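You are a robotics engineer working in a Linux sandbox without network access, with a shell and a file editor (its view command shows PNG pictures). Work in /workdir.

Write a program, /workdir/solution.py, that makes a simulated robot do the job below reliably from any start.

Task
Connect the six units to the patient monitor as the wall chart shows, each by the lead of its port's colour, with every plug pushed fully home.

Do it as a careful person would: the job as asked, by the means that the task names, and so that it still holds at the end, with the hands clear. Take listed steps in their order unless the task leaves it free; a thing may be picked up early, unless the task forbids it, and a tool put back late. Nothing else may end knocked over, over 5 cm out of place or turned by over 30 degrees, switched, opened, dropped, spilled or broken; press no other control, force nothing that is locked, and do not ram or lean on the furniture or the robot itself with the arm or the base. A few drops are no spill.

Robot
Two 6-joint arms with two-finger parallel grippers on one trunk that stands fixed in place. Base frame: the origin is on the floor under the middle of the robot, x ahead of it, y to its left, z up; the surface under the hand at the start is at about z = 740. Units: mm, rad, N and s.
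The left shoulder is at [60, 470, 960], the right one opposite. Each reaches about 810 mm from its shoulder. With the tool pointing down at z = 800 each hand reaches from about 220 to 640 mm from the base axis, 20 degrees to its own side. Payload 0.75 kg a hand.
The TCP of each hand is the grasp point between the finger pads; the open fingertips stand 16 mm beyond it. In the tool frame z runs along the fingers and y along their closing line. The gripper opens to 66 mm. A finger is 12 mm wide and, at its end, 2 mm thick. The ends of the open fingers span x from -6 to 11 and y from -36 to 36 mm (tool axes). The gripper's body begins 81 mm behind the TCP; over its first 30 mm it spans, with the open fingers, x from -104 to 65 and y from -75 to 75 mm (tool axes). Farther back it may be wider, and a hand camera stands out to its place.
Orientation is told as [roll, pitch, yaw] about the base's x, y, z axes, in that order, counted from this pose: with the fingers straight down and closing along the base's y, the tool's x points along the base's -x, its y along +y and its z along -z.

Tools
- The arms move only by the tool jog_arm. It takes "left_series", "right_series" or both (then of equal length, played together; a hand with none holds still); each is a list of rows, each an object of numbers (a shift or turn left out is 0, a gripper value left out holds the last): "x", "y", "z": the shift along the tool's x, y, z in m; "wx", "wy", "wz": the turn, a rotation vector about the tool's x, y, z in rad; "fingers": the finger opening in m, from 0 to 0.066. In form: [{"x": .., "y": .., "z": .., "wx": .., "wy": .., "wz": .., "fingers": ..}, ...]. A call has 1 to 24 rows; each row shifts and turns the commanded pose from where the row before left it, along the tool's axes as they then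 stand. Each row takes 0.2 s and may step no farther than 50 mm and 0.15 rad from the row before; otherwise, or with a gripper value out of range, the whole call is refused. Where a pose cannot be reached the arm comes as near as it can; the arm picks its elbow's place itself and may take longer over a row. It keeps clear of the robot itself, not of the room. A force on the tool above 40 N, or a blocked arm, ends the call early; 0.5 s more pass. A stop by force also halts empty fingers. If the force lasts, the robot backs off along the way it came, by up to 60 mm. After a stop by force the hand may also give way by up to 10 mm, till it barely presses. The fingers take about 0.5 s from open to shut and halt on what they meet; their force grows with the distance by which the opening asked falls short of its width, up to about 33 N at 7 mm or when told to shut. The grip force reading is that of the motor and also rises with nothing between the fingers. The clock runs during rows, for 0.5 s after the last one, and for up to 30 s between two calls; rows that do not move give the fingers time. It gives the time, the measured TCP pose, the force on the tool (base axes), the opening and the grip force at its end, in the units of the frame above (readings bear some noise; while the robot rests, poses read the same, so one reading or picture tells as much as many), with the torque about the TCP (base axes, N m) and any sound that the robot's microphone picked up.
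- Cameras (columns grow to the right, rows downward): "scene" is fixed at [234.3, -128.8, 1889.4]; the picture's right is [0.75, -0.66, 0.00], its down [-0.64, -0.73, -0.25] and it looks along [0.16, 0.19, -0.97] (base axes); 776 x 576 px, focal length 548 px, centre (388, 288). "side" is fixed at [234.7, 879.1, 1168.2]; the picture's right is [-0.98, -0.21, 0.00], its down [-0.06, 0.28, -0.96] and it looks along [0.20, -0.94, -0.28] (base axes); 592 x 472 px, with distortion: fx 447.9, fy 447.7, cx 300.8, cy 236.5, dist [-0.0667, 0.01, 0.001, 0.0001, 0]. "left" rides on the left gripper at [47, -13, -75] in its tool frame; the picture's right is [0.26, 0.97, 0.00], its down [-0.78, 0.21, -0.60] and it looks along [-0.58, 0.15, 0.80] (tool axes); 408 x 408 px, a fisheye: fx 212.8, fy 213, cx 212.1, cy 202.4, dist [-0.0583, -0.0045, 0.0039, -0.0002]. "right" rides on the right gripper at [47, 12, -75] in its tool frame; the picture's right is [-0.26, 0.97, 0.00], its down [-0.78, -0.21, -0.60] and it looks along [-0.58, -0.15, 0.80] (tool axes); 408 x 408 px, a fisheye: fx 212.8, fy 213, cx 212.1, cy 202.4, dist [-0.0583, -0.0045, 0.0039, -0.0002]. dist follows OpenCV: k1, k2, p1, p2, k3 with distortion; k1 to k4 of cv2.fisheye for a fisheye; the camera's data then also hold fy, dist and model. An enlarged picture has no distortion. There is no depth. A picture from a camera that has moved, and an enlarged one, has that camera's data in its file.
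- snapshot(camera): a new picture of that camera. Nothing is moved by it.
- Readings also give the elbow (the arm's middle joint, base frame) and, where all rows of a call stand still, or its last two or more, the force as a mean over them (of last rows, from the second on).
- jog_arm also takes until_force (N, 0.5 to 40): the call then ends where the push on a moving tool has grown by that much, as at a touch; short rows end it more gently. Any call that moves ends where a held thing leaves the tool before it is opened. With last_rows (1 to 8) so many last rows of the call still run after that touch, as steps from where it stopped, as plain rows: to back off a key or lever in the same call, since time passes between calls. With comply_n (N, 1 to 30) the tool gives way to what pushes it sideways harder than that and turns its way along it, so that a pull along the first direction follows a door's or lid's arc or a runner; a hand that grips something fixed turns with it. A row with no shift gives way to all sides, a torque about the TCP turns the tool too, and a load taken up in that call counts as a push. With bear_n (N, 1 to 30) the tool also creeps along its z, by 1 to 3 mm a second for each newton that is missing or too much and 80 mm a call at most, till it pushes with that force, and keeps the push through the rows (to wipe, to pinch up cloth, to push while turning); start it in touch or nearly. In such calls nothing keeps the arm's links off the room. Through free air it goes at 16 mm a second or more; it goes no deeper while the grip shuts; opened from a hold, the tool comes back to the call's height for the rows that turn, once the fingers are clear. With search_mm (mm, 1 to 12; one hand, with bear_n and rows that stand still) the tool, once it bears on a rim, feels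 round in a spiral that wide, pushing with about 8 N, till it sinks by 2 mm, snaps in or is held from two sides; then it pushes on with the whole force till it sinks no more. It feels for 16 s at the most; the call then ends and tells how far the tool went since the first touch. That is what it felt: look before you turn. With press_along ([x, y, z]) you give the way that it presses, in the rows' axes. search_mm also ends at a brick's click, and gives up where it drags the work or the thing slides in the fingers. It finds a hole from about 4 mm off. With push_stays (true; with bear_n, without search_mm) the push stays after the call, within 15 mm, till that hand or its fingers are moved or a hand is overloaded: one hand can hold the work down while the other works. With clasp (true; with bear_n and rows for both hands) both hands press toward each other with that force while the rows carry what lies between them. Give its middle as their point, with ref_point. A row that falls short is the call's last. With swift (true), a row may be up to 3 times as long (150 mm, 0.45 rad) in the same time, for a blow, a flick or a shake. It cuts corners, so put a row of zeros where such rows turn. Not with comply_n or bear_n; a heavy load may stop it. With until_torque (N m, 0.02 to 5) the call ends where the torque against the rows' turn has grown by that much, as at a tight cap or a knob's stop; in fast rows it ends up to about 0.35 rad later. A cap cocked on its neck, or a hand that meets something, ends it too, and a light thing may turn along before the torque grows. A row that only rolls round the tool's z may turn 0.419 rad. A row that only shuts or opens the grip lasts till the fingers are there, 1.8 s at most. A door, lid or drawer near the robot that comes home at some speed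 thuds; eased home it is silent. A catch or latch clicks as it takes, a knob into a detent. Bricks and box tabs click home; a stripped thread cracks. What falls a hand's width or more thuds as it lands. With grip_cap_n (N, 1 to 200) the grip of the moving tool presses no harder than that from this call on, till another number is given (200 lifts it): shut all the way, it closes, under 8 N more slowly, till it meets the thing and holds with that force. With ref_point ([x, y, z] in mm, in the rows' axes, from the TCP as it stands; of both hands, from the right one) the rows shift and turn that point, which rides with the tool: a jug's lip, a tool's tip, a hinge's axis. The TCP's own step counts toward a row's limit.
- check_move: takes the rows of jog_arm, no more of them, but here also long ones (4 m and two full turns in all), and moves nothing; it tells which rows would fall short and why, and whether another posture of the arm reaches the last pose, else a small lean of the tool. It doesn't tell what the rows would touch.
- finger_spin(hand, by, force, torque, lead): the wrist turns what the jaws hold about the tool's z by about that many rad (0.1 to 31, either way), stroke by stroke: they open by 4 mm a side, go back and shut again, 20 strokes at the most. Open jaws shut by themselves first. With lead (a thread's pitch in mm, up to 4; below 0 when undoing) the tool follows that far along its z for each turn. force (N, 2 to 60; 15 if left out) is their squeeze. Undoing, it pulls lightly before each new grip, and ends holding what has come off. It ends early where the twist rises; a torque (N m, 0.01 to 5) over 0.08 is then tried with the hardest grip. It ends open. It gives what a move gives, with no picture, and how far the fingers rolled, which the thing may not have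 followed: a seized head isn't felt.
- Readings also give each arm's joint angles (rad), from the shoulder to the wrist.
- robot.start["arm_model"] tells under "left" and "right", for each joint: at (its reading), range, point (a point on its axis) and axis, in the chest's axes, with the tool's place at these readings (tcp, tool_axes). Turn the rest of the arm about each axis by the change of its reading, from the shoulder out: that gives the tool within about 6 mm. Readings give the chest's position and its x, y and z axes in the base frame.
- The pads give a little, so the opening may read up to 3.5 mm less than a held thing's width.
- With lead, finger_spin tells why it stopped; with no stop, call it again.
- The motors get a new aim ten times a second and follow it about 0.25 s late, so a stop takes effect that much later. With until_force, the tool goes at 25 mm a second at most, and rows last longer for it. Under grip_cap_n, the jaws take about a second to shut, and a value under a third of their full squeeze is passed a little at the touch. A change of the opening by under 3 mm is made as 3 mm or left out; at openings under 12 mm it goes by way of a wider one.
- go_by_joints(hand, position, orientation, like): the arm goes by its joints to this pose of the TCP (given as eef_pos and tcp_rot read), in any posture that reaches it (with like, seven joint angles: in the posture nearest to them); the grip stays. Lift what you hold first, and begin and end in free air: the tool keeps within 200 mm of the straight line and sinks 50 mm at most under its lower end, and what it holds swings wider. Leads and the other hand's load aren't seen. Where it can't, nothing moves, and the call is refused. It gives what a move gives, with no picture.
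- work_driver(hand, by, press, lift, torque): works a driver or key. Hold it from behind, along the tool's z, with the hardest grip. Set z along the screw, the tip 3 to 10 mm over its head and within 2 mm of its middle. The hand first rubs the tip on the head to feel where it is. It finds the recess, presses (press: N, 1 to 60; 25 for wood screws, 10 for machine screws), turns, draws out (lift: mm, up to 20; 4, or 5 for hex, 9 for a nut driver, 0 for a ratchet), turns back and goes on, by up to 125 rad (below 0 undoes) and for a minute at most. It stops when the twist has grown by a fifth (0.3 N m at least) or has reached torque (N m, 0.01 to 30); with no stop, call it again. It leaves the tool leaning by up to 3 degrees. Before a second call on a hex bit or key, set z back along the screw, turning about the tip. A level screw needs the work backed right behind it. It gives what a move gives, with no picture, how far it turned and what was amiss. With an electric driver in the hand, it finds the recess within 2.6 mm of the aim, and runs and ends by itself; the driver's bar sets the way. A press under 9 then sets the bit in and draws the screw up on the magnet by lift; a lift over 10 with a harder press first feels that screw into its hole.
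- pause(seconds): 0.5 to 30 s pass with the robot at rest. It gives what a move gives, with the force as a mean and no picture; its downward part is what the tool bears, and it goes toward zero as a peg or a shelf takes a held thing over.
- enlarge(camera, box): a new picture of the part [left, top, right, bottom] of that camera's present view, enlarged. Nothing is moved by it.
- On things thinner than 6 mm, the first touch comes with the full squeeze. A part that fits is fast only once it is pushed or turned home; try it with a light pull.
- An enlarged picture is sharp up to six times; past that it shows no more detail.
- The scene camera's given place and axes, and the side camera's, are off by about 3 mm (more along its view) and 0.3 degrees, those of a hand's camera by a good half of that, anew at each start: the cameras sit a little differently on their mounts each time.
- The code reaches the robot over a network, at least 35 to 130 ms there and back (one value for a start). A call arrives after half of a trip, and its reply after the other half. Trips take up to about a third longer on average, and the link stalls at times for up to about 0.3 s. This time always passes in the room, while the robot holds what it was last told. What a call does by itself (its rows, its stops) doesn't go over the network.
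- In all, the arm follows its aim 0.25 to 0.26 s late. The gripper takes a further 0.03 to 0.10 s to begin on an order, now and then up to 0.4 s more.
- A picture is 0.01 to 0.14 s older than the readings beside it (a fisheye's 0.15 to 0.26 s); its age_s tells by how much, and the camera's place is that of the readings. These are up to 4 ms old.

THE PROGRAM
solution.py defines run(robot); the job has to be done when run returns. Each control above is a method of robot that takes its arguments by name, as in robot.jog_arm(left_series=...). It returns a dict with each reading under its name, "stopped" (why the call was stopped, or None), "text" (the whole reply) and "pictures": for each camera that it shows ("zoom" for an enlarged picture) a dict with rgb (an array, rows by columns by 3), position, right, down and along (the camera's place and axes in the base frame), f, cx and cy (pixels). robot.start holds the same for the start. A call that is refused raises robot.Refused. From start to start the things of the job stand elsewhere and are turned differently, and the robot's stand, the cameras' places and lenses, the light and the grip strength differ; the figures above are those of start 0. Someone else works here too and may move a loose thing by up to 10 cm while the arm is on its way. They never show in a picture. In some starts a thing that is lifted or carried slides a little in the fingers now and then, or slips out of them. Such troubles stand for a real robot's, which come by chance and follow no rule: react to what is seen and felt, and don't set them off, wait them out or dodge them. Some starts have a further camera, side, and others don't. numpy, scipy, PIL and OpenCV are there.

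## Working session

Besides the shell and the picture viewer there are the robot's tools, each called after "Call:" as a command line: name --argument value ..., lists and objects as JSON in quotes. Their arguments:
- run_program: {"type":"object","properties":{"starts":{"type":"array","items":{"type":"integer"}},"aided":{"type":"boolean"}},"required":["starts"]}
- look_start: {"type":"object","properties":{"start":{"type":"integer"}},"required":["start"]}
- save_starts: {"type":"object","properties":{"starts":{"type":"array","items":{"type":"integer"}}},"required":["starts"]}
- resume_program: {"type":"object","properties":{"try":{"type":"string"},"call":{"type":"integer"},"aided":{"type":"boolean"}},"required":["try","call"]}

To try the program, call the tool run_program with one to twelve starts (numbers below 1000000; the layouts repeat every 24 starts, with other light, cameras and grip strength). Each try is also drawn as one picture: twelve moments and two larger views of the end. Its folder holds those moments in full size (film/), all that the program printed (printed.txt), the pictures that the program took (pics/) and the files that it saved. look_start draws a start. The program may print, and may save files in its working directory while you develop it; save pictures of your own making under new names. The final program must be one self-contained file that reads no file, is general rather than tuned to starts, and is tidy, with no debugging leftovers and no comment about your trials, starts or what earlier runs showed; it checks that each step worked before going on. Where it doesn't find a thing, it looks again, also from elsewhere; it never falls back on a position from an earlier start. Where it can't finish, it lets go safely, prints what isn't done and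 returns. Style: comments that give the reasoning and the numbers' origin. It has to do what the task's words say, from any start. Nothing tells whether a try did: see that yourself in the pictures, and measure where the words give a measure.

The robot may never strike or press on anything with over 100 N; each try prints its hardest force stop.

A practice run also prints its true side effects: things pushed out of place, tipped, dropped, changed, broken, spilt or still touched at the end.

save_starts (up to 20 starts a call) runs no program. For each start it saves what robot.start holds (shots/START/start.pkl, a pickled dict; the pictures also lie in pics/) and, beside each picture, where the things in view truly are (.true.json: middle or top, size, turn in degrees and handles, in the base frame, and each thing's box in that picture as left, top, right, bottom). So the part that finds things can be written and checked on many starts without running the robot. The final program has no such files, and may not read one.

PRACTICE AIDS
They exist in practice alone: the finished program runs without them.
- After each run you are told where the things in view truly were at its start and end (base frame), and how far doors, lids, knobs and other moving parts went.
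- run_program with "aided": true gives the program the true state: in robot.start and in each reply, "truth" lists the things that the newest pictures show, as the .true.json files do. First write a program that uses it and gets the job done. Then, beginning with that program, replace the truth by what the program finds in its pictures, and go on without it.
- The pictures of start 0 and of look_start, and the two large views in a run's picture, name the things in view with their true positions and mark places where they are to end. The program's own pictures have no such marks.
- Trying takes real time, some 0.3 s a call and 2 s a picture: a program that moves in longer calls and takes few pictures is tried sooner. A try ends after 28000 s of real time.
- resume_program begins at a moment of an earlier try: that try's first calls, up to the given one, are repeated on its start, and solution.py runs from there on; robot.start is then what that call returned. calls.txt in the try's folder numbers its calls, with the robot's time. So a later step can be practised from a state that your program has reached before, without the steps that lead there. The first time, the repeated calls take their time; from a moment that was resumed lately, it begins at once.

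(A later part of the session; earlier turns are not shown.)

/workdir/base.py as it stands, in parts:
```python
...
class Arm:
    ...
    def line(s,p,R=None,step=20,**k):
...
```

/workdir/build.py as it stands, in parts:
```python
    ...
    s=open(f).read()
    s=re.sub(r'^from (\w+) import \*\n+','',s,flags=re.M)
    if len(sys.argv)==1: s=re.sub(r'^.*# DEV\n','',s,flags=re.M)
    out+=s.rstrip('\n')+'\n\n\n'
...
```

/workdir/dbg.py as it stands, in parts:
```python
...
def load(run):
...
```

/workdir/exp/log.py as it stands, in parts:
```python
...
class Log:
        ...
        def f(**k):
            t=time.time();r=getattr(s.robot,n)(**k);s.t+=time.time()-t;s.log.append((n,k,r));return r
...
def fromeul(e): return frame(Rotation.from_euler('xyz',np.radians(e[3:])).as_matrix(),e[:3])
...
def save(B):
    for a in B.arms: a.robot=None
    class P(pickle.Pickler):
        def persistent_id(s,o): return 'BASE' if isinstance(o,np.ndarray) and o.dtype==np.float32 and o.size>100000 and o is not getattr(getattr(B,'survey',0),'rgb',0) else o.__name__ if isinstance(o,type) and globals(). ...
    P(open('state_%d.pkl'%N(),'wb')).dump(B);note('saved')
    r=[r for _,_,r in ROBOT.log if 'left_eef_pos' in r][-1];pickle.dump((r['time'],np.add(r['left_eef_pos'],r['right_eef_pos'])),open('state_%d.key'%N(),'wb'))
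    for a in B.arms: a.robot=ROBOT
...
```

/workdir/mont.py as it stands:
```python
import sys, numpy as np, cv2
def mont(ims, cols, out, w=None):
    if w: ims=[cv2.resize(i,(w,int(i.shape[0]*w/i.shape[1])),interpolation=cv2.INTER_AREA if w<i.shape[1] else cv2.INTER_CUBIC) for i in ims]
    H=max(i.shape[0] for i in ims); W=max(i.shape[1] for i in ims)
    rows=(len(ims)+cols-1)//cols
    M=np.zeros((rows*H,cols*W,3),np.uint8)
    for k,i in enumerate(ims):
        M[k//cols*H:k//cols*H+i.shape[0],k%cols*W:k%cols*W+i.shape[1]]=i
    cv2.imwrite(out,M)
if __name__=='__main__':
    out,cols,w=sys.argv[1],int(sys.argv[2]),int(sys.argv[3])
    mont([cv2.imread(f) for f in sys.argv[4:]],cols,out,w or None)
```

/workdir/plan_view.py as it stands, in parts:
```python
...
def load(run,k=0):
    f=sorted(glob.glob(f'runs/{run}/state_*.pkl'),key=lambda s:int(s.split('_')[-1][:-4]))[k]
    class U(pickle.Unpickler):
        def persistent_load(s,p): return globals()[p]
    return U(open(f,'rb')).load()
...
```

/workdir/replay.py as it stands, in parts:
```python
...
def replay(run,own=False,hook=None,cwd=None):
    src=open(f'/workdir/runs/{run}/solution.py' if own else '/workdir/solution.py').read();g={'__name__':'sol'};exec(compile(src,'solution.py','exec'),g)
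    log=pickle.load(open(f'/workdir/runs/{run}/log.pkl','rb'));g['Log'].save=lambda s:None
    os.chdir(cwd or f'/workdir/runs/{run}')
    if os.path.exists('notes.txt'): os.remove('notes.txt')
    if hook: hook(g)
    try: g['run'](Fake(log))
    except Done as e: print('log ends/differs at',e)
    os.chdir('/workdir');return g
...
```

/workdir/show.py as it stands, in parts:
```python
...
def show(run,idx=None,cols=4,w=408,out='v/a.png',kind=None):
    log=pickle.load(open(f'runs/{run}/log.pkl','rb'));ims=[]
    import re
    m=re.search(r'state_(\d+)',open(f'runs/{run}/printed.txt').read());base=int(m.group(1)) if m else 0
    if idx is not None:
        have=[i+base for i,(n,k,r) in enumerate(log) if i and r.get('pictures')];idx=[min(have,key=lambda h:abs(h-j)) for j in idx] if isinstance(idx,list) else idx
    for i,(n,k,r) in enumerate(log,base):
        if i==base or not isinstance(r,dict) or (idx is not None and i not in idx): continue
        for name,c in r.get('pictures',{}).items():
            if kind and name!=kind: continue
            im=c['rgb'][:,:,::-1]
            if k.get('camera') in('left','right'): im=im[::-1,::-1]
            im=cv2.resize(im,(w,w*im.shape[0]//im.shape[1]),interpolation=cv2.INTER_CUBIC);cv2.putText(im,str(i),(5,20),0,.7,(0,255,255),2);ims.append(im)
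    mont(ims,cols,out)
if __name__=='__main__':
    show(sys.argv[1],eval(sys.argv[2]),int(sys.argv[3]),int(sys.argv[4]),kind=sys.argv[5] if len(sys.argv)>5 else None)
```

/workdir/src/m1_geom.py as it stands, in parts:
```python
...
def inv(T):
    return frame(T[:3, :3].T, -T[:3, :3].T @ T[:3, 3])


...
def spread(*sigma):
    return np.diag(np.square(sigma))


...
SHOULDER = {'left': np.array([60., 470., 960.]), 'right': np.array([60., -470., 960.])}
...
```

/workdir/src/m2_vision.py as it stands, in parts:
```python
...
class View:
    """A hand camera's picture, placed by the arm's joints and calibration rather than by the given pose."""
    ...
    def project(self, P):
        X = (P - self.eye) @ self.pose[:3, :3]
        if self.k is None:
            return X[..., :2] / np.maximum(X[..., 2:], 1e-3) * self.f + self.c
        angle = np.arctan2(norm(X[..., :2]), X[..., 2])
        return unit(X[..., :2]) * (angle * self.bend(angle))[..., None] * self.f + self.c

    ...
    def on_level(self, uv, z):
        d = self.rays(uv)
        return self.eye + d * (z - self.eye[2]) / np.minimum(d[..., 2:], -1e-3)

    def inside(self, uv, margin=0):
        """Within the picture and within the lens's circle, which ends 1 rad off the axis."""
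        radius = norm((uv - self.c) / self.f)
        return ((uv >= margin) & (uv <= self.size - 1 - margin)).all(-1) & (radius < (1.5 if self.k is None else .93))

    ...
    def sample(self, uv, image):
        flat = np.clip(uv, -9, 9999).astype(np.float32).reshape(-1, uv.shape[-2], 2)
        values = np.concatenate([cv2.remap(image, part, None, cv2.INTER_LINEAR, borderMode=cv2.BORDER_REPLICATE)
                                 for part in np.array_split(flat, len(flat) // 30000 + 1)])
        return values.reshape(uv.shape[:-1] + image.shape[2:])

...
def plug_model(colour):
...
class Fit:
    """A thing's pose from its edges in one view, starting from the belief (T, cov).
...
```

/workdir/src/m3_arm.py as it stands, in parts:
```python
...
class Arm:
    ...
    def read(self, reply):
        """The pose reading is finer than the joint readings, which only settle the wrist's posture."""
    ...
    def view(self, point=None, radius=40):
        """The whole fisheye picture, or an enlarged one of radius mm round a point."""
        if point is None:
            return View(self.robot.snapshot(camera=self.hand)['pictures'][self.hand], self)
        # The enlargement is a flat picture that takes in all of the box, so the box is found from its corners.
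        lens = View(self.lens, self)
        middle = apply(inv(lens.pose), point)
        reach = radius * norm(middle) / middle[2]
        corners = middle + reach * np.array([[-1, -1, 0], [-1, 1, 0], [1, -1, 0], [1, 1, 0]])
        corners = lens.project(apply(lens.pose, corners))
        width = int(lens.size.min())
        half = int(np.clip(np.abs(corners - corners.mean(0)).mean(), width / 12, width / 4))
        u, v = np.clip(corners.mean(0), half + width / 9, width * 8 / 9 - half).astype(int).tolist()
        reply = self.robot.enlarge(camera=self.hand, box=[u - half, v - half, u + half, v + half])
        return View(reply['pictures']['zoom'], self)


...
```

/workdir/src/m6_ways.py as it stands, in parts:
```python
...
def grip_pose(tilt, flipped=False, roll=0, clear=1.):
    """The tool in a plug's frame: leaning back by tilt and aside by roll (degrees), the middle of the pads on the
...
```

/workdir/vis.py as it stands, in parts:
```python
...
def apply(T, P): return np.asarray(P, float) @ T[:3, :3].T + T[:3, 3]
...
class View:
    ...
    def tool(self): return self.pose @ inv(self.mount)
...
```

View /workdir/v/a.png

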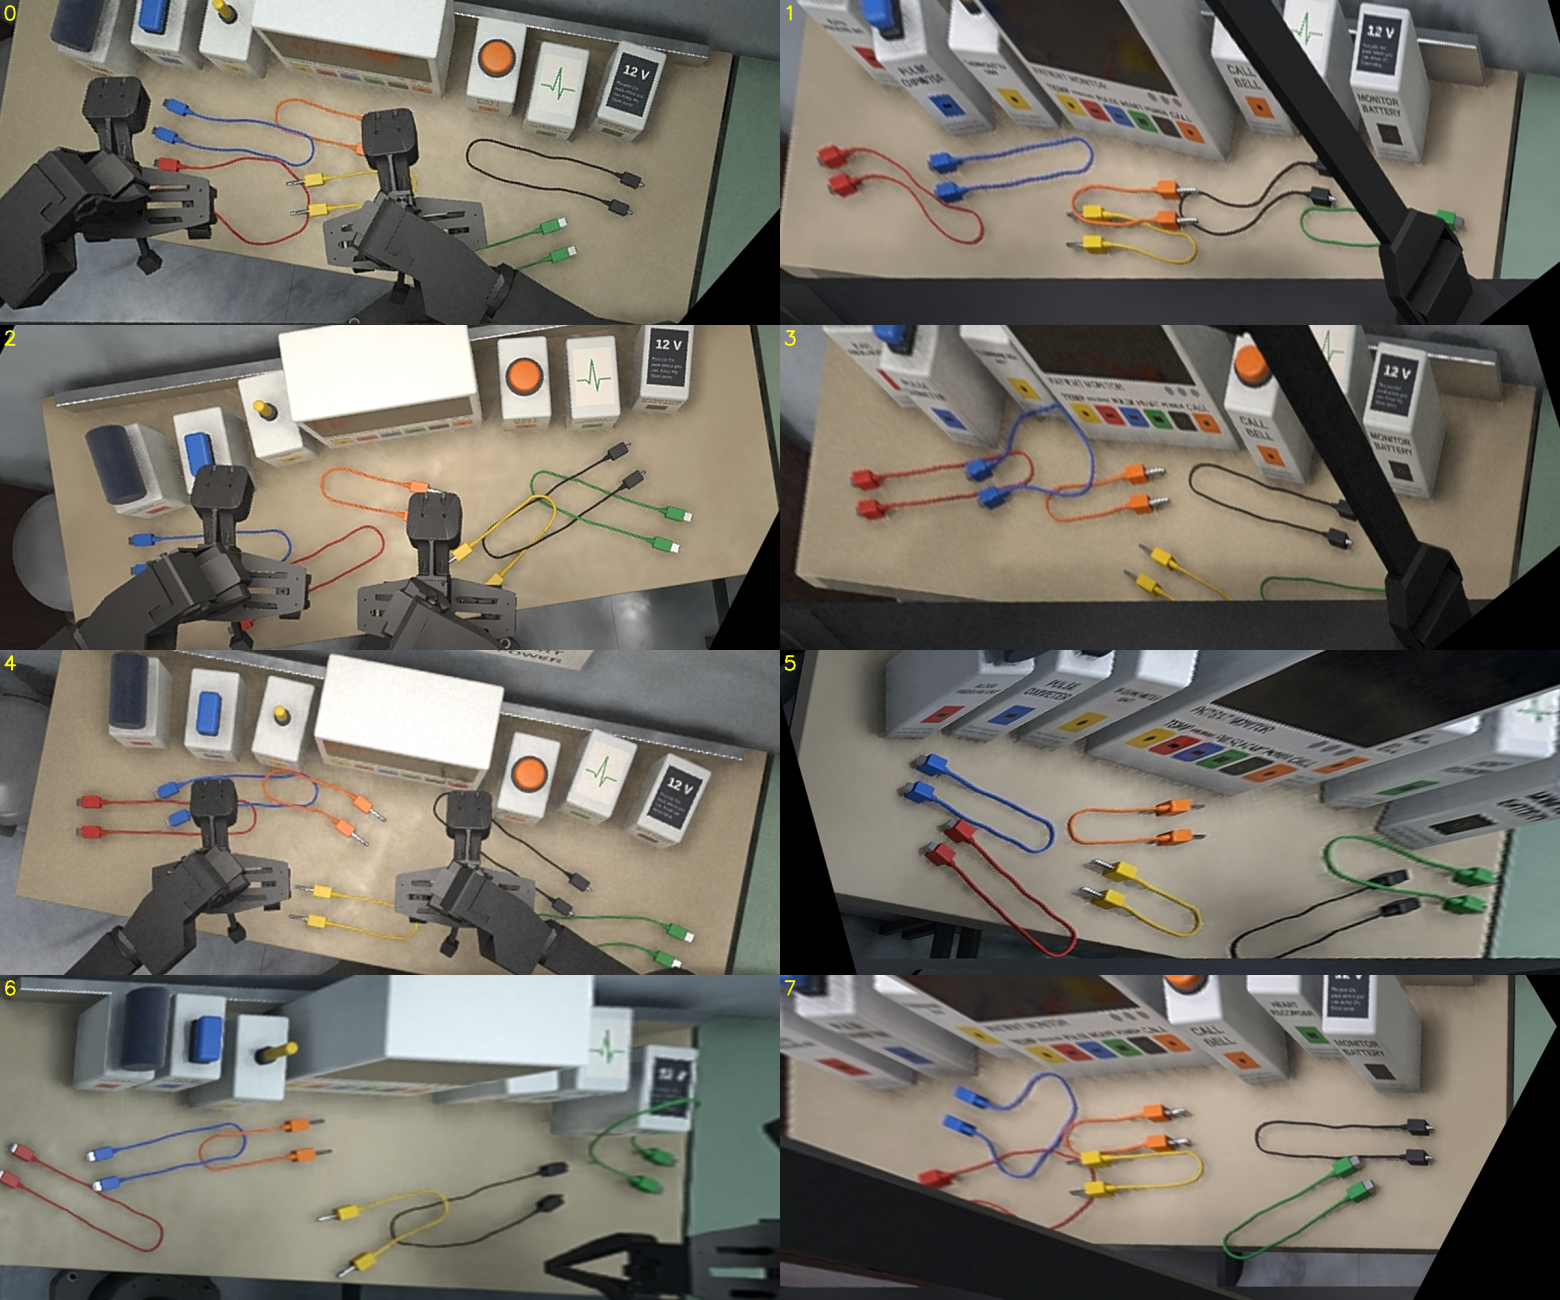

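```bash
cd /workdir && export OMP_NUM_THREADS=1 && cat > t15.py <<'E'
import pickle,cv2,numpy as np
from mont import mont
log=pickle.load(open('runs/030_start1/log.pkl','rb'));base=54
ims=[]
for n in (339,355,371,387,403,419):
    c=log[n-base][2]['pictures']['zoom'];print(n,log[n-base][1],c['f'],c['cx'],c['cy'])
    im=c['rgb'][:,:,::-1].astype(float)
    c0=log[339-base][2]['pictures']['zoom'];s=c0['f']/c['f']
    im=cv2.warpAffine(im,np.array([[s,0,c0['cx']-s*c['cx']],[0,s,c0['cy']-s*c['cy']]]),(408,408))
    im=(255*np.clip(im/140,0,1)**.7).astype(np.uint8)[::-1,::-1].copy()
    for y in range(0,408,40): cv2.line(im,(0,y),(408,y),(0,255,255),1) if y in(80,240) else 0
    ims.append(im)
mont(ims,3,'v/a.png')
E
python3 t15.py
```

```text
339 {'camera': 'right', 'box': [154, 115, 260, 221]} 742.0 224.5 339.1
355 {'camera': 'right', 'box': [154, 115, 260, 221]} 742.0 224.5 339.1
371 {'camera': 'right', 'box': [154, 113, 260, 219]} 739.4 224.6 346.7
387 {'camera': 'right', 'box': [154, 113, 260, 219]} 739.4 224.6 346.7
403 {'camera': 'right', 'box': [154, 112, 260, 218]} 737.6 224.5 350.4
419 {'camera': 'right', 'box': [153, 111, 259, 217]} 736.8 228.6 354.6
```

View /workdir/v/a.png

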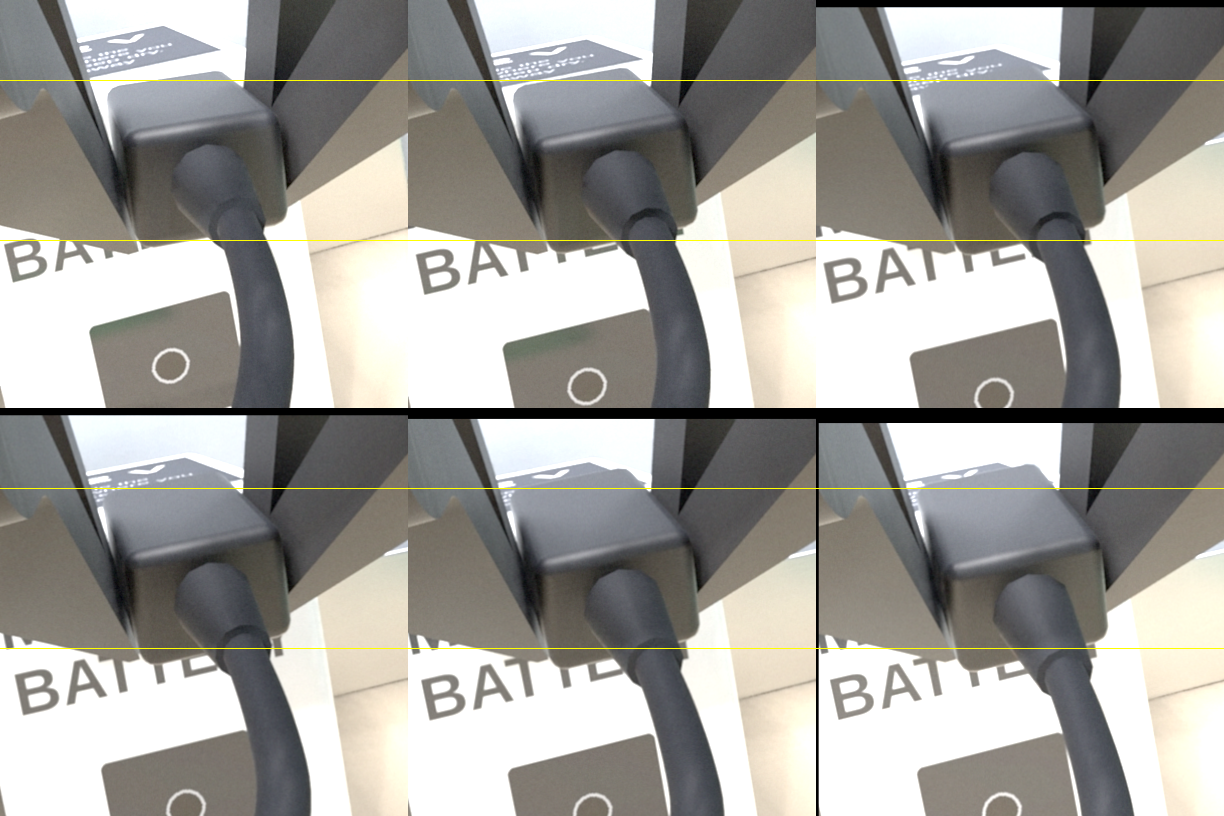

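```bash
cd /workdir && export OMP_NUM_THREADS=1
cat > rec.py <<'E'
"""offline access to a run: Rec(run).view(call) / .state(call) with the classes of src/"""
import sys,pickle,glob,re,copy,cv2,numpy as np
from mont import mont
src=''.join(re.sub(r'^from (\w+) import \*\n+','',open(f).read(),flags=re.M)+'\n' for f in sorted(glob.glob('/workdir/src/m*.py'))+['/workdir/exp/log.py'])
open('/tmp/all_src.py','w').write(src);exec(compile(src,'/tmp/all_src.py','exec'))
def note(*a): pass
class U(pickle.Unpickler):
    def persistent_load(s,p): return globals()[p]
class Rec:
    def __init__(s,run):
        s.dir=f'/workdir/runs/{run}';s.log=pickle.load(open(s.dir+'/log.pkl','rb'))
        m=re.search(r'restored (\S+)/state_(\d+)',open(s.dir+'/printed.txt').read());s.base=int(m.group(2)) if m else 0
        s.states={int(f.split('_')[-1][:-4]):f for f in glob.glob(s.dir+'/state_*.pkl')}
        if m: s.states.setdefault(s.base,f'/workdir/runs/{m.group(1)}/state_{s.base}.pkl')
        s.notes=[l.rstrip('\n') for l in open(s.dir+'/notes.txt')]
    def calls(s,pattern): return [int(l.split()[0]) for l in s.notes if re.search(pattern,l)]
    def state(s,n): return U(open(s.states[max([k for k in s.states if k<=n] or [min(s.states)])],'rb')).load()
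    def colour(s,n): return [l.split()[2] for l in s.notes if re.match(r'\d+ (WAY|ROUND)',l) and int(l.split()[0])<=n][-1]
    def at(s,n):
        B=s.state(n);r=[r for _,_,r in s.log[:n-s.base+1] if 'left_eef_pos' in r][-1]
        for a in B.arms: a.read(r)
        return B
    def picture(s,n):
        p=dict(list(s.log[n-s.base][2]['pictures'].values())[0])
        if p['rgb'].ndim<3: p['rgb']=cv2.imdecode(p['rgb'],1)
        return p
    def view(s,n,B=None):
        B=B or s.at(n);return View(s.picture(n),B.arms[s.log[n-s.base][1]['camera']=='right'])
def draw(view,fit=None,text='',w=408,gamma=.7,P=None):
    im=(255*np.clip(view.rgb[:,:,::-1]/220,0,1)**gamma).astype(np.uint8);k=w/im.shape[1];im=cv2.resize(im,None,fx=k,fy=k,interpolation=cv2.INTER_CUBIC)
    dot=lambda p,c:cv2.circle(im,tuple(np.clip((np.array(p)+.5)*k*8-4,-9999,99999).astype(int).tolist()),8,c,-1,cv2.LINE_AA,3)
    if fit is not None and hasattr(fit,'debug'):
        Q,edges,normals,good,seen=fit.debug
        for p,e,n,g,s in zip(view.project(apply(fit.pose,Q)),edges,normals,good,seen):
            dot(p,(255,128,0) if not s else (0,255,0) if g and abs((p-e)@n)<1.5 else (255,0,255))
    for p in [] if P is None else view.project(P): dot(p,(255,255,0))
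    im=im[::-1,::-1].copy();cv2.putText(im,text,(4,16),0,.5,(0,0,0),3);cv2.putText(im,text,(4,16),0,.5,(0,255,255),1);return im
E
cat > t16.py <<'E'
from rec import *
R=Rec('030_start1');ims=[]
ns=R.calls('in hand');print([(n,R.colour(n)) for n in ns])
for n in [156,210,339,419,573]+ns[-11:]:
    v=R.view(n);ims.append(draw(v,None,'%d %s'%(n,R.colour(n)),330,P=apply(v.tool@inv(grip_pose(45)),plug_model('red')(apply(grip_pose(45),v.arm.mount[:3,3]))[0][0][:,:3])))
mont(ims,4,'v/a.png')
E
python3 t16.py; ls -la runs/*/log.pkl | awk '{print $5,$9}' | tr '\n' ' '
```

```text
[(156, 'orange'), (210, 'orange'), (242, 'orange'), (262, 'orange'), (281, 'orange'), (300, 'orange'), (319, 'orange'), (339, 'black'), (355, 'black'), (371, 'black'), (387, 'black'), (403, 'black'), (419, 'black'), (573, 'green'), (609, 'green'), (711, 'yellow'), (754, 'yellow'), (769, 'yellow'), (784, 'yellow'), (800, 'yellow'), (816, 'yellow'), (841, 'yellow'), (951, 'red'), (1001, 'red'), (1058, 'blue'), (1106, 'blue')]
3491337 runs/005_start0/log.pkl 27530547 runs/006_start0/log.pkl 27527857 runs/006_start17/log.pkl 14280305 runs/007_start0/log.pkl 17116715 runs/008_start0/log.pkl 11076523 runs/009_start0/log.pkl 3431208 runs/010_start0/log.pkl 3430717 runs/010_start5/log.pkl 31149768 runs/011_start0/log.pkl 31149653 runs/011_start3/log.pkl 31149765 runs/011_start8/log.pkl 18274858 runs/012_start0/log.pkl 16288127 runs/013_start0/log.pkl 16290919 runs/013_start8/log.pkl 14305537 runs/014_start0/log.pkl 1512638 runs/015_start0/log.pkl 1053079 runs/016_start0/log.pkl 556627 runs/017_start0/log.pkl 588118 runs/018_start0/log.pkl 12781432 runs/019_start0/log.pkl 5040045 runs/020_start0/log.pkl 3561119 runs/021_start0/log.pkl 2691793 runs/022_start0/log.pkl 15060813 runs/023_start0/log.pkl 584178 runs/024_start0/log.pkl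 6446856 runs/025_start0/log.pkl 17127 runs/026_start0/log.pkl 18316057 runs/027_start1/log.pkl 19816362 runs/027_start10/log.pkl 21852495 runs/027_start11/log.pkl 19814712 runs/027_start12/log.pkl 24867132 runs/027_start2/log.pkl 21820119 runs/027_start3/log.pkl 23810923 runs/027_start4/log.pkl 19307865 runs/027_start5/log.pkl 23318593 runs/027_start6/log.pkl 20306626 runs/027_start7/log.pkl 21822629 runs/027_start8/log.pkl 20837668 runs/027_start9/log.pkl 566211 runs/028_start7/log.pkl 1949351 runs/029_start1/log.pkl 154338928 runs/030_start1/log.pkl 
```

View /workdir/v/a.png

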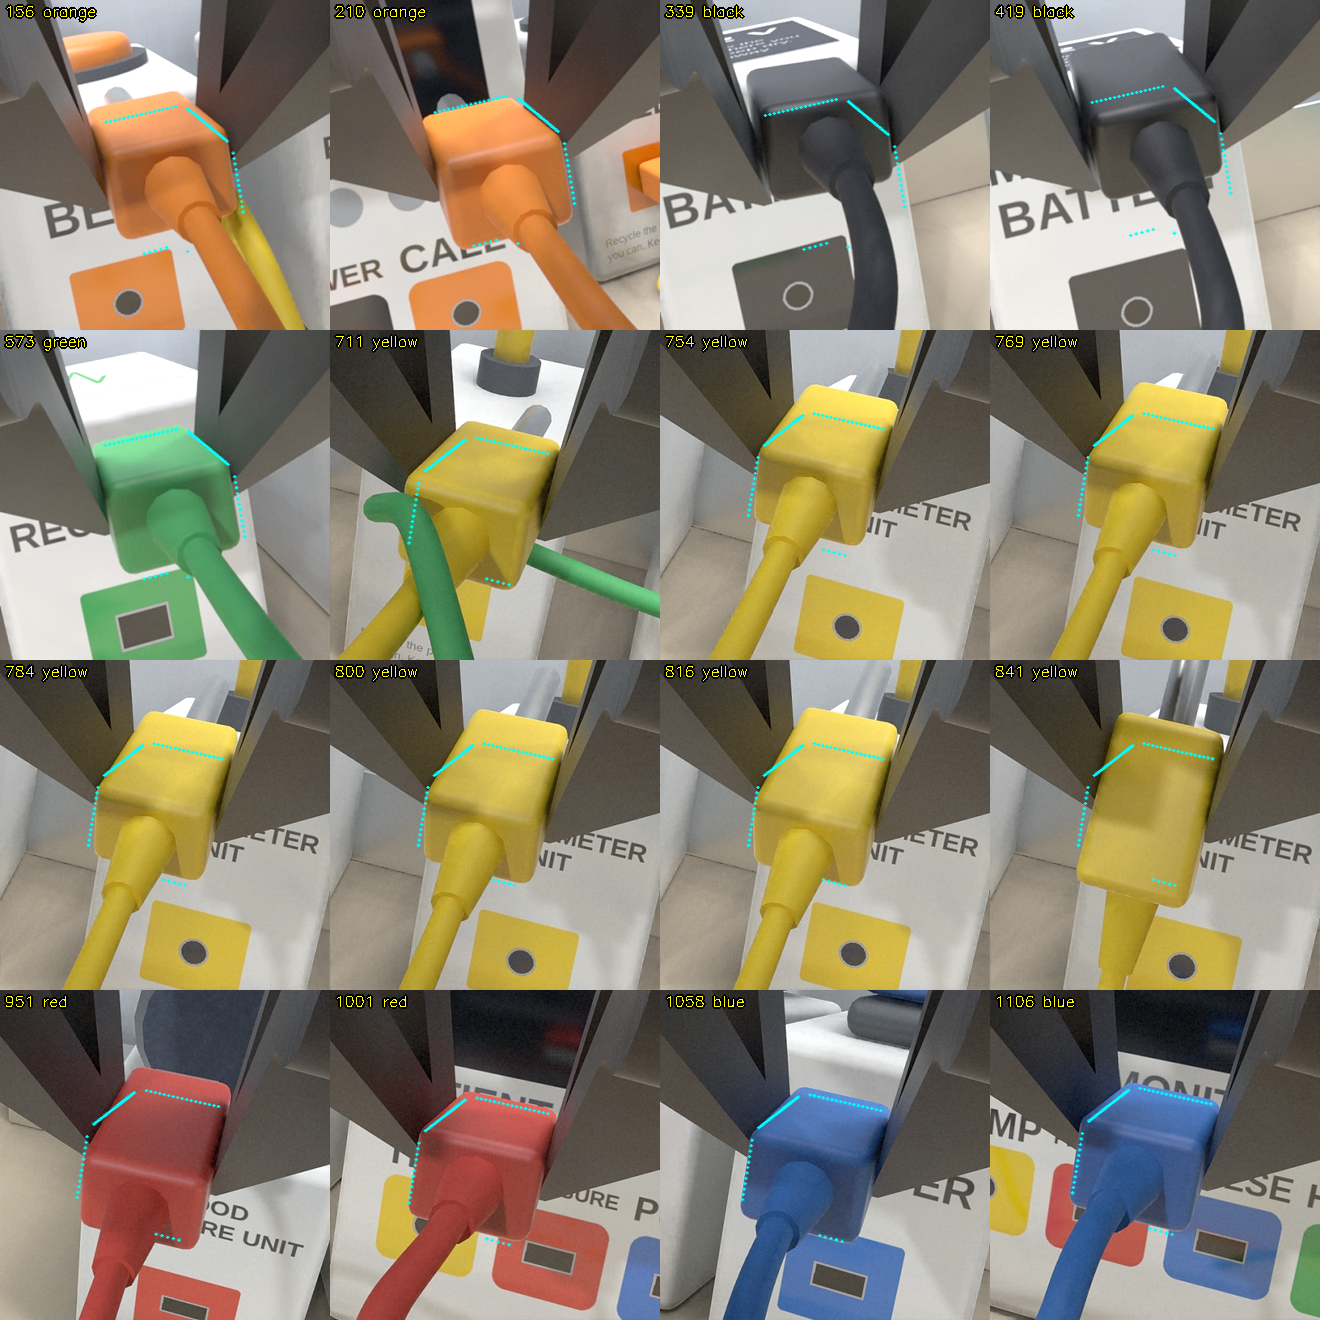

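```bash
cd /workdir && grep "grip at\|in hand\|near\|WAY" runs/030_start1/notes.txt | awk '($1>=329 && $1<=340) || ($1>560&&$1<610) || $1>700' | cut -c1-150; sed -n '1,3p' runs/030_start1/calls.txt | cut -c1-200;  awk '$1>=330 && $1<=340' runs/030_start1/calls.txt | cut -c1-120
```

```text
329 WAY black black [ 380. -230.  748.   -1.    0.  -91.] right tilt 45 [ 0.87  0.79  1.39 -0.46  1.62  2.6 ]
333 near 64 0.96 [ 0.29  0.02 -0.04  0.34 -1.15  0.41] [ 380.76 -230.05  747.21   -0.03    0.54  -91.68]
335 grip at [ 0.    0.12  0.6  -0.07  0.08 -0.13]
339 in hand 16 0.64 [-0.07 -0.08 -0.34  1.08  1.86 -0.05]
562 WAY green green [ 302. -418.  747.   -2.    1. -106.] right tilt 45 [ 0.59  0.43  2.14 -0.49  1.26  2.77]
567 near 66 1.00 [-0.74  0.19  0.77 -0.24  1.14 -0.35] [ 302.71 -417.09  747.37   -0.11    0.26 -106.78]
568 grip at [ 0.52  0.42  0.18 -0.22  0.56 -0.14]
573 in hand 21 1.00 [ 0.83  0.27  0.3   0.07 -0.75 -0.05]
599 WAY green monitor [ 344. -402.  747.   -2.   -1.  -94.] right tilt 45 [ 0.62  0.47  2.06 -0.61  1.25  2.66]
603 near 66 1.00 [-1.12  0.43  0.64 -0.21  1.18 -0.36] [ 344.61 -400.76  747.42   -0.02    0.25  -93.88]
604 grip at [ 0.56  0.78  0.4   0.11  0.25 -0.35]
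609 in hand 21 1.00 [ 1.46  0.46  0.26  0.29 -0.42 -0.09]
704 near 50 0.72 [-1.4   0.66  2.98 -1.18  3.99  0.57] [ 269.69  -35.69  748.43    0.83    6.41 -131.22]
706 grip at [ 0.05  1.26  1.46  0.39 -0.15 -0.4 ]
711 in hand 20 0.62 [-0.59 -0.   -0.49  0.53 -1.05 -0.11]
722 WAY yellow yellow [333. 163. 748.  -4.  -1. -66.] left tilt 45 [-0.69  0.31  2.39  0.86 -0.43 -0.48]
732 WAY yellow yellow [335. 162. 746.  -1.   0. -63.] left tilt 45 [-0.71  0.31  2.39  0.74 -0.41 -0.41]
742 WAY yellow yellow [376. 105. 745.   0.   1. -71.] left tilt 45 [-0.7   0.46  2.09 -1.86  0.39  2.28]
747 near 53 0.80 [-1.66 -0.27  1.21  0.06  0.57  0.04] [375.79 104.47 746.91  -0.24  -0.66 -71.24]
749 grip at [-2.17 -0.33 -1.9   0.05  0.57 -0.05]
754 in hand 1 0.04 [ 0.05  0.03  0.2  -0.    0.35 -0.01]
769 in hand 3 0.12 [ 2.45 -0.78  0.15 -0.1  -0.3   0.12]
784 in hand 5 0.23 [ 1.22  0.    2.91 -0.08  2.02  0.01]
800 in hand 7 0.32 [ 2.68 -0.6   1.97 -0.17  0.73  0.11]
816 in hand 7 0.32 [ 2.54 -0.6   1.6  -0.15  0.49  0.11]
841 in hand 10 0.37 [ 1.48 -0.7  -1.26  0.11 -0.16  0.11]
875 WAY yellow yellow [341. 204. 746.  -1.  -0. -52.] left tilt 45 [-0.67  0.26  2.5   0.41 -0.43 -0.2 ]
885 WAY yellow monitor [340. 204. 746.  -1.   0. -52.] left tilt 45 [-0.67  0.26  2.51  0.4  -0.43 -0.2 ]
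895 WAY yellow monitor [340. 203. 748.  -5.  -1. -54.] left tilt 45 [-0.65  0.26  2.5   0.51 -0.43 -0.26]
904 WAY yellow monitor [340. 204. 746.  -1.  -0. -52.] left tilt 45 [-0.67  0.26  2.51  0.41 -0.43 -0.21]
913 WAY yellow monitor [411. 197. 746.  -0.   0.   4.] left tilt 45 [-0.94  0.45  2.1   1.43  0.65 -2.25]
922 WAY yellow monitor [339. 204. 748.  -5.  -1. -54.] left tilt 45 [-0.65  0.26  2.5   0.5  -0.43 -0.26]
931 WAY yellow monitor [340. 204. 746.  -1.  -0. -52.] left tilt 45 [-0.68  0.26  2.51  0.39 -0.43 -0.2 ]
940 WAY red red [392. 498. 746.   1.  -0. 111.] left tilt 25 [-0.14  0.37  2.03  0.45  1.01 -2.38]
944 near 78 1.00 [ 0.24 -0.08  0.02  0.16 -0.74 -0.22] [390.76 498.69 745.97   0.09  -0.67 110.97]
946 grip at [-0.08  0.62  0.26  0.09  0.09  0.38]
951 in hand 37 0.95 [ 0.37  0.21  0.02 -0.11 -0.08  0.9 ]
979 near 81 1.00 [-0.25 -0.12  0.23  0.6  -0.37  0.01] [437.34 517.14 746.02   0.3   -0.58 129.77]
980 grip at [ 0.31  0.78  0.05  0.14  0.   -0.16]
990 WAY red monitor [391. 456. 746.   1.   1. 116.] left tilt 45 [-0.35  0.59  1.8   0.52  1.39 -2.65]
994 near 60 0.91 [-0.93 -0.48  0.43  0.26  0.95 -0.17] [390.97 455.38 746.55   0.33   0.38 116.42]
996 grip at [ 0.43  0.65  1.32  0.05 -0.1   0.24]
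1001 in hand 21 0.88 [-0.48  0.06 -0.45 -0.01 -0.56  0.07]
1012 WAY red monitor [357. 164. 747.  -3.  -1. -45.] left tilt 45 [-0.81  0.32  2.37 -0.08 -0.33  0.05]
1021 WAY red monitor [358. 164. 747.  -2.  -0. -41.] left tilt 45 [-0.84  0.33  2.36 -0.26 -0.34  0.16]
1030 WAY red monitor [358. 163. 747.  -2.  -0. -41.] left tilt 45 [-0.84  0.33  2.36 -0.27 -0.34  0.17]
1039 WAY red monitor [359. 164. 747.  -2.  -0. -41.] left tilt 45 [-0.84  0.33  2.36 -0.28 -0.34  0.17]
1048 WAY blue blue [369. 333. 747.   2.  -0.  82.] left tilt 45 [-0.77  0.55  1.89  0.63  1.3  -2.57]
1052 near 66 1.00 [-0.81  0.1   0.97  0.36  0.63  0.31] [368.09 333.1  746.85   0.36   0.18  82.17]
1054 grip at [-0.36 -0.56  1.02 -0.19 -0.08 -0.31]
1058 in hand 19 0.79 [-0.32 -0.02 -0.04  0.12 -2.11 -0.02]
1084 near 79 1.00 [ 0.56  0.41 -0.25  0.1  -0.75 -0.13] [428.56 363.15 745.39  -0.07  -0.47 101.9 ]
1086 grip at [-0.82  0.08  0.07  0.23  0.24  0.09]
1096 WAY blue monitor [377. 352. 747.   2.   1. 119.] left tilt 45 [-0.56  0.68  1.63  0.35  1.55 -2.77]
1100 near 64 1.00 [-2.73 -0.78  2.53  0.29  3.36  0.24] [374.72 351.55 748.39   0.39   9.29 116.08]
1101 grip at [-0.49  0.55  0.18 -0.05  0.15  0.15]
1106 in hand 22 0.96 [-0.41  0.21  0.85 -0.17 -0.06 -0.01]
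1165 WAY blue monitor [374. 330. 746.  -1.  -0.   8.] left tilt 45 [-0.75  0.25  2.54  1.88  0.61 -2.66]
1170 near 17 0.26 [-0.4  -0.05  0.9   0.32  0.52  0.33] [381.15 329.07 745.23   4.12  -2.51   3.57]
1172 grip at [ 0.15 -0.3  -1.42  0.28  0.41 -0.22]
1 1.8 s go_by_joints
2 3.7 s go_by_joints
3 7.9 s jog_arm
330 491.4 s jog_arm
331 491.4 s enlarge
332 493.3 s jog_arm
333 493.3 s enlarge
334 494.1 s go_by_joints
335 494.9 s go_by_joints
336 497.1 s jog_arm
337 498.9 s jog_arm
338 504.0 s jog_arm
339 504.1 s enlarge
340 504.1 s enlarge
```

```bash
cd /workdir && export OMP_NUM_THREADS=1
for r in 019 020 021 022 023 025; do echo $r; head -2 runs/${r}_start0/printed.txt | cut -c1-100; grep -h "in hand\|port\|saved" runs/${r}_start0/notes.txt | cut -c1-100; done
cat > t17.py <<'E'
from rec import *
ims=[]
for r in ('021','022','023'):
    log=pickle.load(open(f'runs/{r}_start0/log.pkl','rb'))
    for i,(n,k,p) in enumerate(log):
        if n=='enlarge' and k['camera']=='right':
            im=(255*np.clip(p['pictures']['zoom']['rgb'][::-1,::-1,::-1]/200,0,1)**.6).astype(np.uint8).copy();cv2.putText(im,f'{r} {i}',(4,16),0,.6,(0,255,255),2);ims.append(cv2.resize(im,(330,330)))
mont(ims[-12:],4,'v/a.png')
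E
python3 t17.py
```

```text
019
4 left [-1.24  0.13  1.77  0.56  0.87 -0.97] 449 0.97 [538.86   8.73 789.11  -0.06  -2.49 -13.38]
4       [-0.   -0.43 -0.28 -2.9   1.81  1.09] [524.99  18.7  779.29   0.     0.   -12.44] 739.292472
020
calls 24 real 44 s, in calls 41 s
Traceback (most recent call last):
021
calls 31 real 77 s, in calls 74 s
Traceback (most recent call last):
66 in hand 21 1.00 [ 0.55  0.3   0.45  0.11 -0.77 -0.06]
69 in hand 23 1.00 [ 0.39  0.37  0.36  0.09 -2.78  0.2 ]
70 port 72 1.00 [-1.57 -0.11  0.22  0.01  0.03  0.04]
70 saved
022
calls 3 real 2 s, in calls 2 s
023
calls 47 real 79 s, in calls 76 s
66 in hand 23 1.00 [ 0.11  0.12  0.08 -0.34 -0.69  0.03]
69 in hand 7 0.30 [ 0.32  0.18  0.04 -0.1  -0.06 -0.  ]
70 port 175 0.90 [-0.91 -0.3   0.06 -0.07  0.06 -0.05]
70 saved
75 saved
101 in hand 8 0.35 [ 0.22  0.2   0.02  0.01 -0.74 -0.03]
025
calls 19 real 27 s, in calls 27 s
Traceback (most recent call last):
75 savedgrep: runs/019_start0/notes.txt: No such file or directory
grep: runs/020_start0/notes.txt: No such file or directory
grep: runs/022_start0/notes.txt: No such file or directory
```

View /workdir/v/a.png

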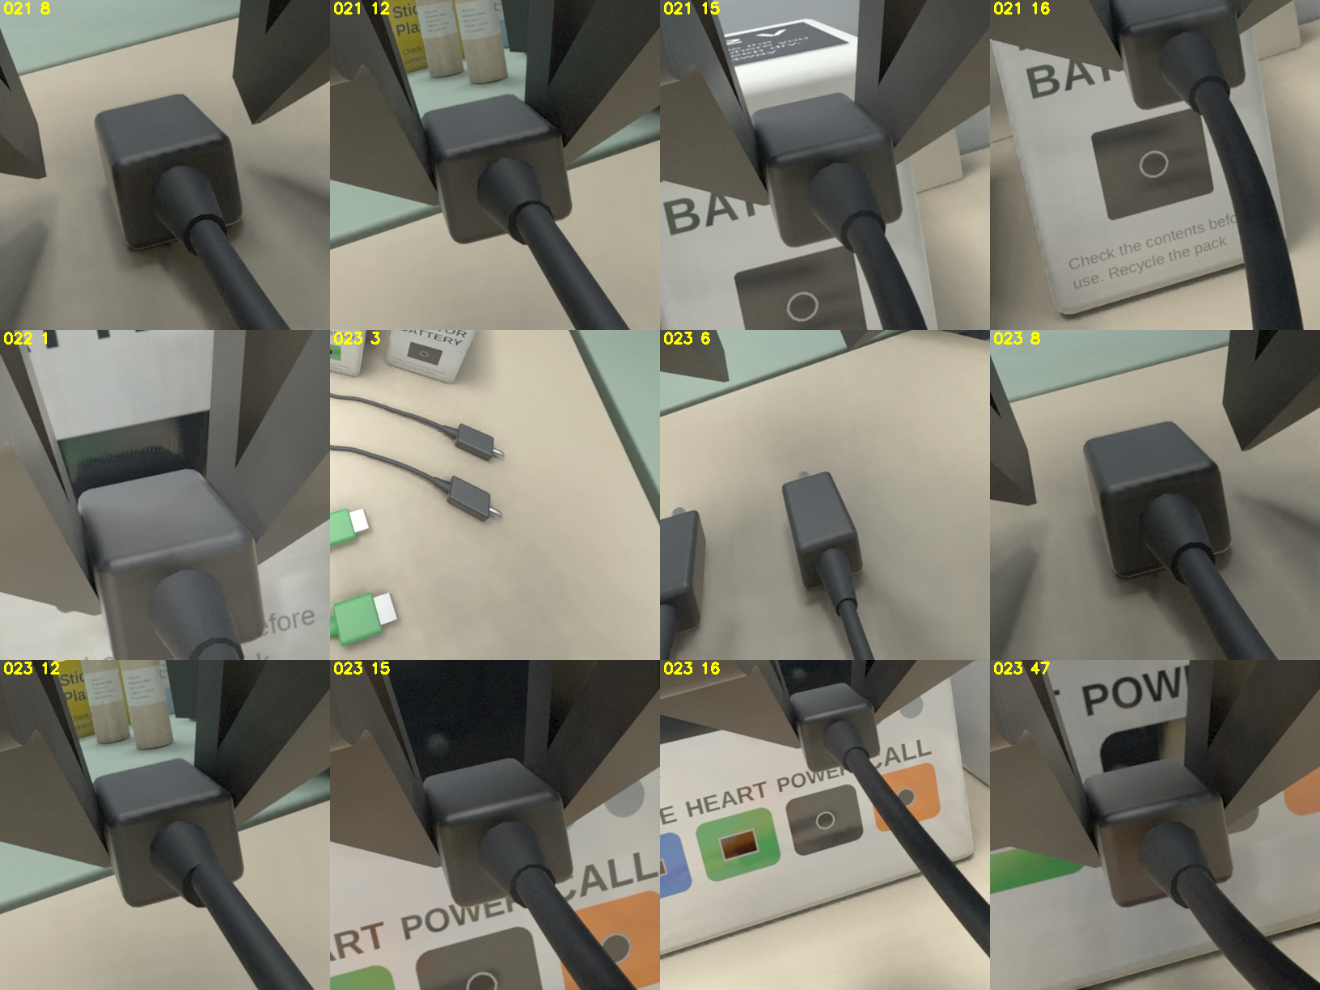

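```bash
cd /workdir && export OMP_NUM_THREADS=1 && cat > t18.py <<'E'
from rec import *
R=Rec('030_start1');ims=[]
ns=R.calls('no longer|fingers shut');print([(n,R.colour(n)) for n in ns])
for n in [500,724,734,877,915,1014,1170,704]:
    line=[l for l in R.notes if int(l.split()[0])<=n and ' fits ' in l][-1];print(line[:170])
    v=R.view(n);e=eval(line[line.index('['):]);f=Fit(v,fromeul(e[0][2]),spread(1,1,1,.02,.02,.02),plug_model(R.colour(n))) if e else None
    ims.append(draw(v,f,'%d %s'%(n,R.colour(n)),400))
mont(ims,4,'v/a.png')
E
python3 t18.py
```

```text
[(500, 'black'), (622, 'green'), (633, 'green'), (644, 'green'), (655, 'green'), (666, 'green'), (724, 'yellow'), (734, 'yellow'), (877, 'yellow'), (887, 'yellow'), (897, 'yellow'), (906, 'yellow'), (915, 'yellow'), (924, 'yellow'), (933, 'yellow'), (1014, 'red'), (1023, 'red'), (1032, 'red'), (1041, 'red'), (1173, 'blue'), (1182, 'blue')]
500   fits black [(40, '0.53', [307, -328, 747, 2, 2, -65]), (18, '0.17', [314, -346, 746, -1, 1, -58])]
724   fits yellow [(32, '0.43', [337, 157, 748, -1, 2, -64]), (18, '0.17', [369, 116, 748, 0, 0, 123])]
734   fits yellow [(34, '0.45', [338, 156, 747, 0, 1, -64]), (67, '0.61', [374, 107, 748, -1, 2, 108]), (19, '0.16', [349, 147, 745, 0, -1, -21])]
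877   fits yellow [(20, '0.17', [347, 194, 746, 2, 1, -42]), (18, '0.27', [400, 197, 749, 0, 1, 164]), (5, '0.05', [325, 217, 746, 0, 0, 137])]
915   fits yellow [(25, '0.21', [426, 201, 745, 0, 1, 16]), (14, '0.12', [439, 204, 745, 0, 1, -13]), (6, '0.06', [394, 194, 745, 0, 0, -163])]
1014   fits red [(25, '0.21', [363, 157, 747, 1, 1, -34]), (8, '0.07', [377, 148, 747, 0, 0, -36])]
1168   fits blue [(59, '0.76', [381, 329, 745, 3, -2, 3]), (15, '0.20', [397, 330, 744, 0, -1, 3]), (21, '0.24', [351, 322, 745, 0, 0, -161])]
702   fits yellow [(57, '0.72', [268, -37, 745, 1, 1, -132])]
```

View /workdir/v/a.png

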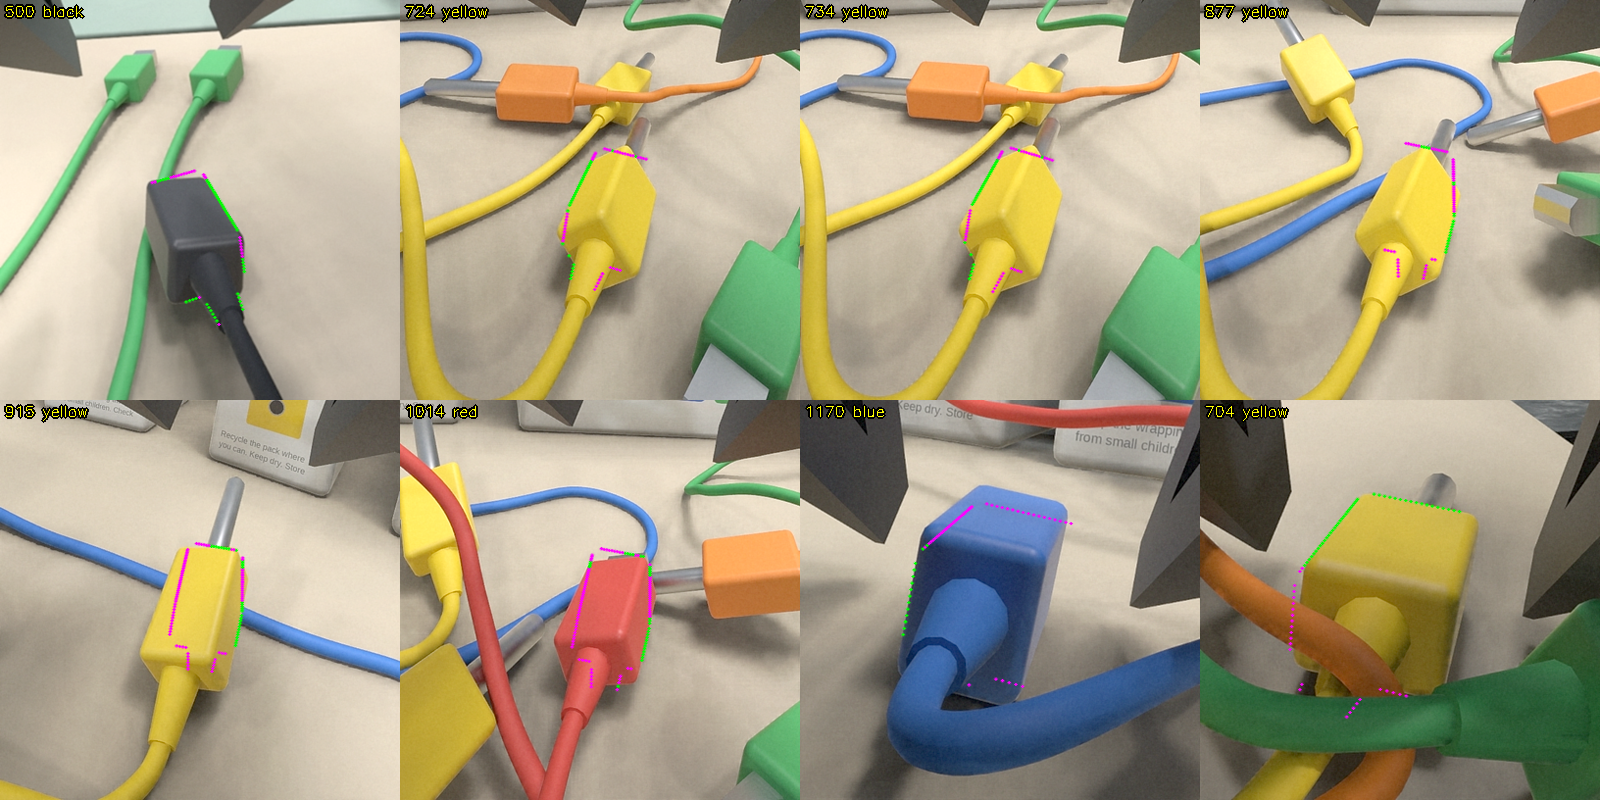

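```bash
cd /workdir && export OMP_NUM_THREADS=1
cat > surveys.py <<'E'
"""surveys.py RUN [calls|all] cols width: the whole hand pictures as plans of the table"""
from rec import *
def plan_of(R,n,w=520):
    v=R.view(n);yc=v.on_level(v.c[None],745)[0,1]
    y,x=np.meshgrid(np.arange(yc+400,yc-400,-1.),np.arange(660,160,-1.));uv=v.project(np.stack([x,y,745+0*x],-1))
    im=(255*np.clip(v.sample(uv,v.rgb)[:,:,::-1]*v.inside(uv)[...,None]/235,0,1)**.8).astype(np.uint8)
    im=cv2.resize(im,(w,w*5//8),interpolation=cv2.INTER_AREA);cv2.putText(im,'%d y=%d'%(n,yc),(4,16),0,.55,(0,255,255),2);return im
if __name__=='__main__':
    R=Rec(sys.argv[1]);have=[i+R.base for i,(n,k,r) in enumerate(R.log) if n=='snapshot' and k['camera'] in SHOULDER]
    ns=have if sys.argv[2]=='all' else [min(h for h in have if h>=n) for n in eval(sys.argv[2])]
    mont([plan_of(R,n,int(sys.argv[4])) for n in ns],int(sys.argv[3]),'v/a.png')
E
python3 surveys.py 030_start1 "[124,140,181,197,326,556,595,935,972,985,1042,1077]" 3 500
```

```text
(no output)
```

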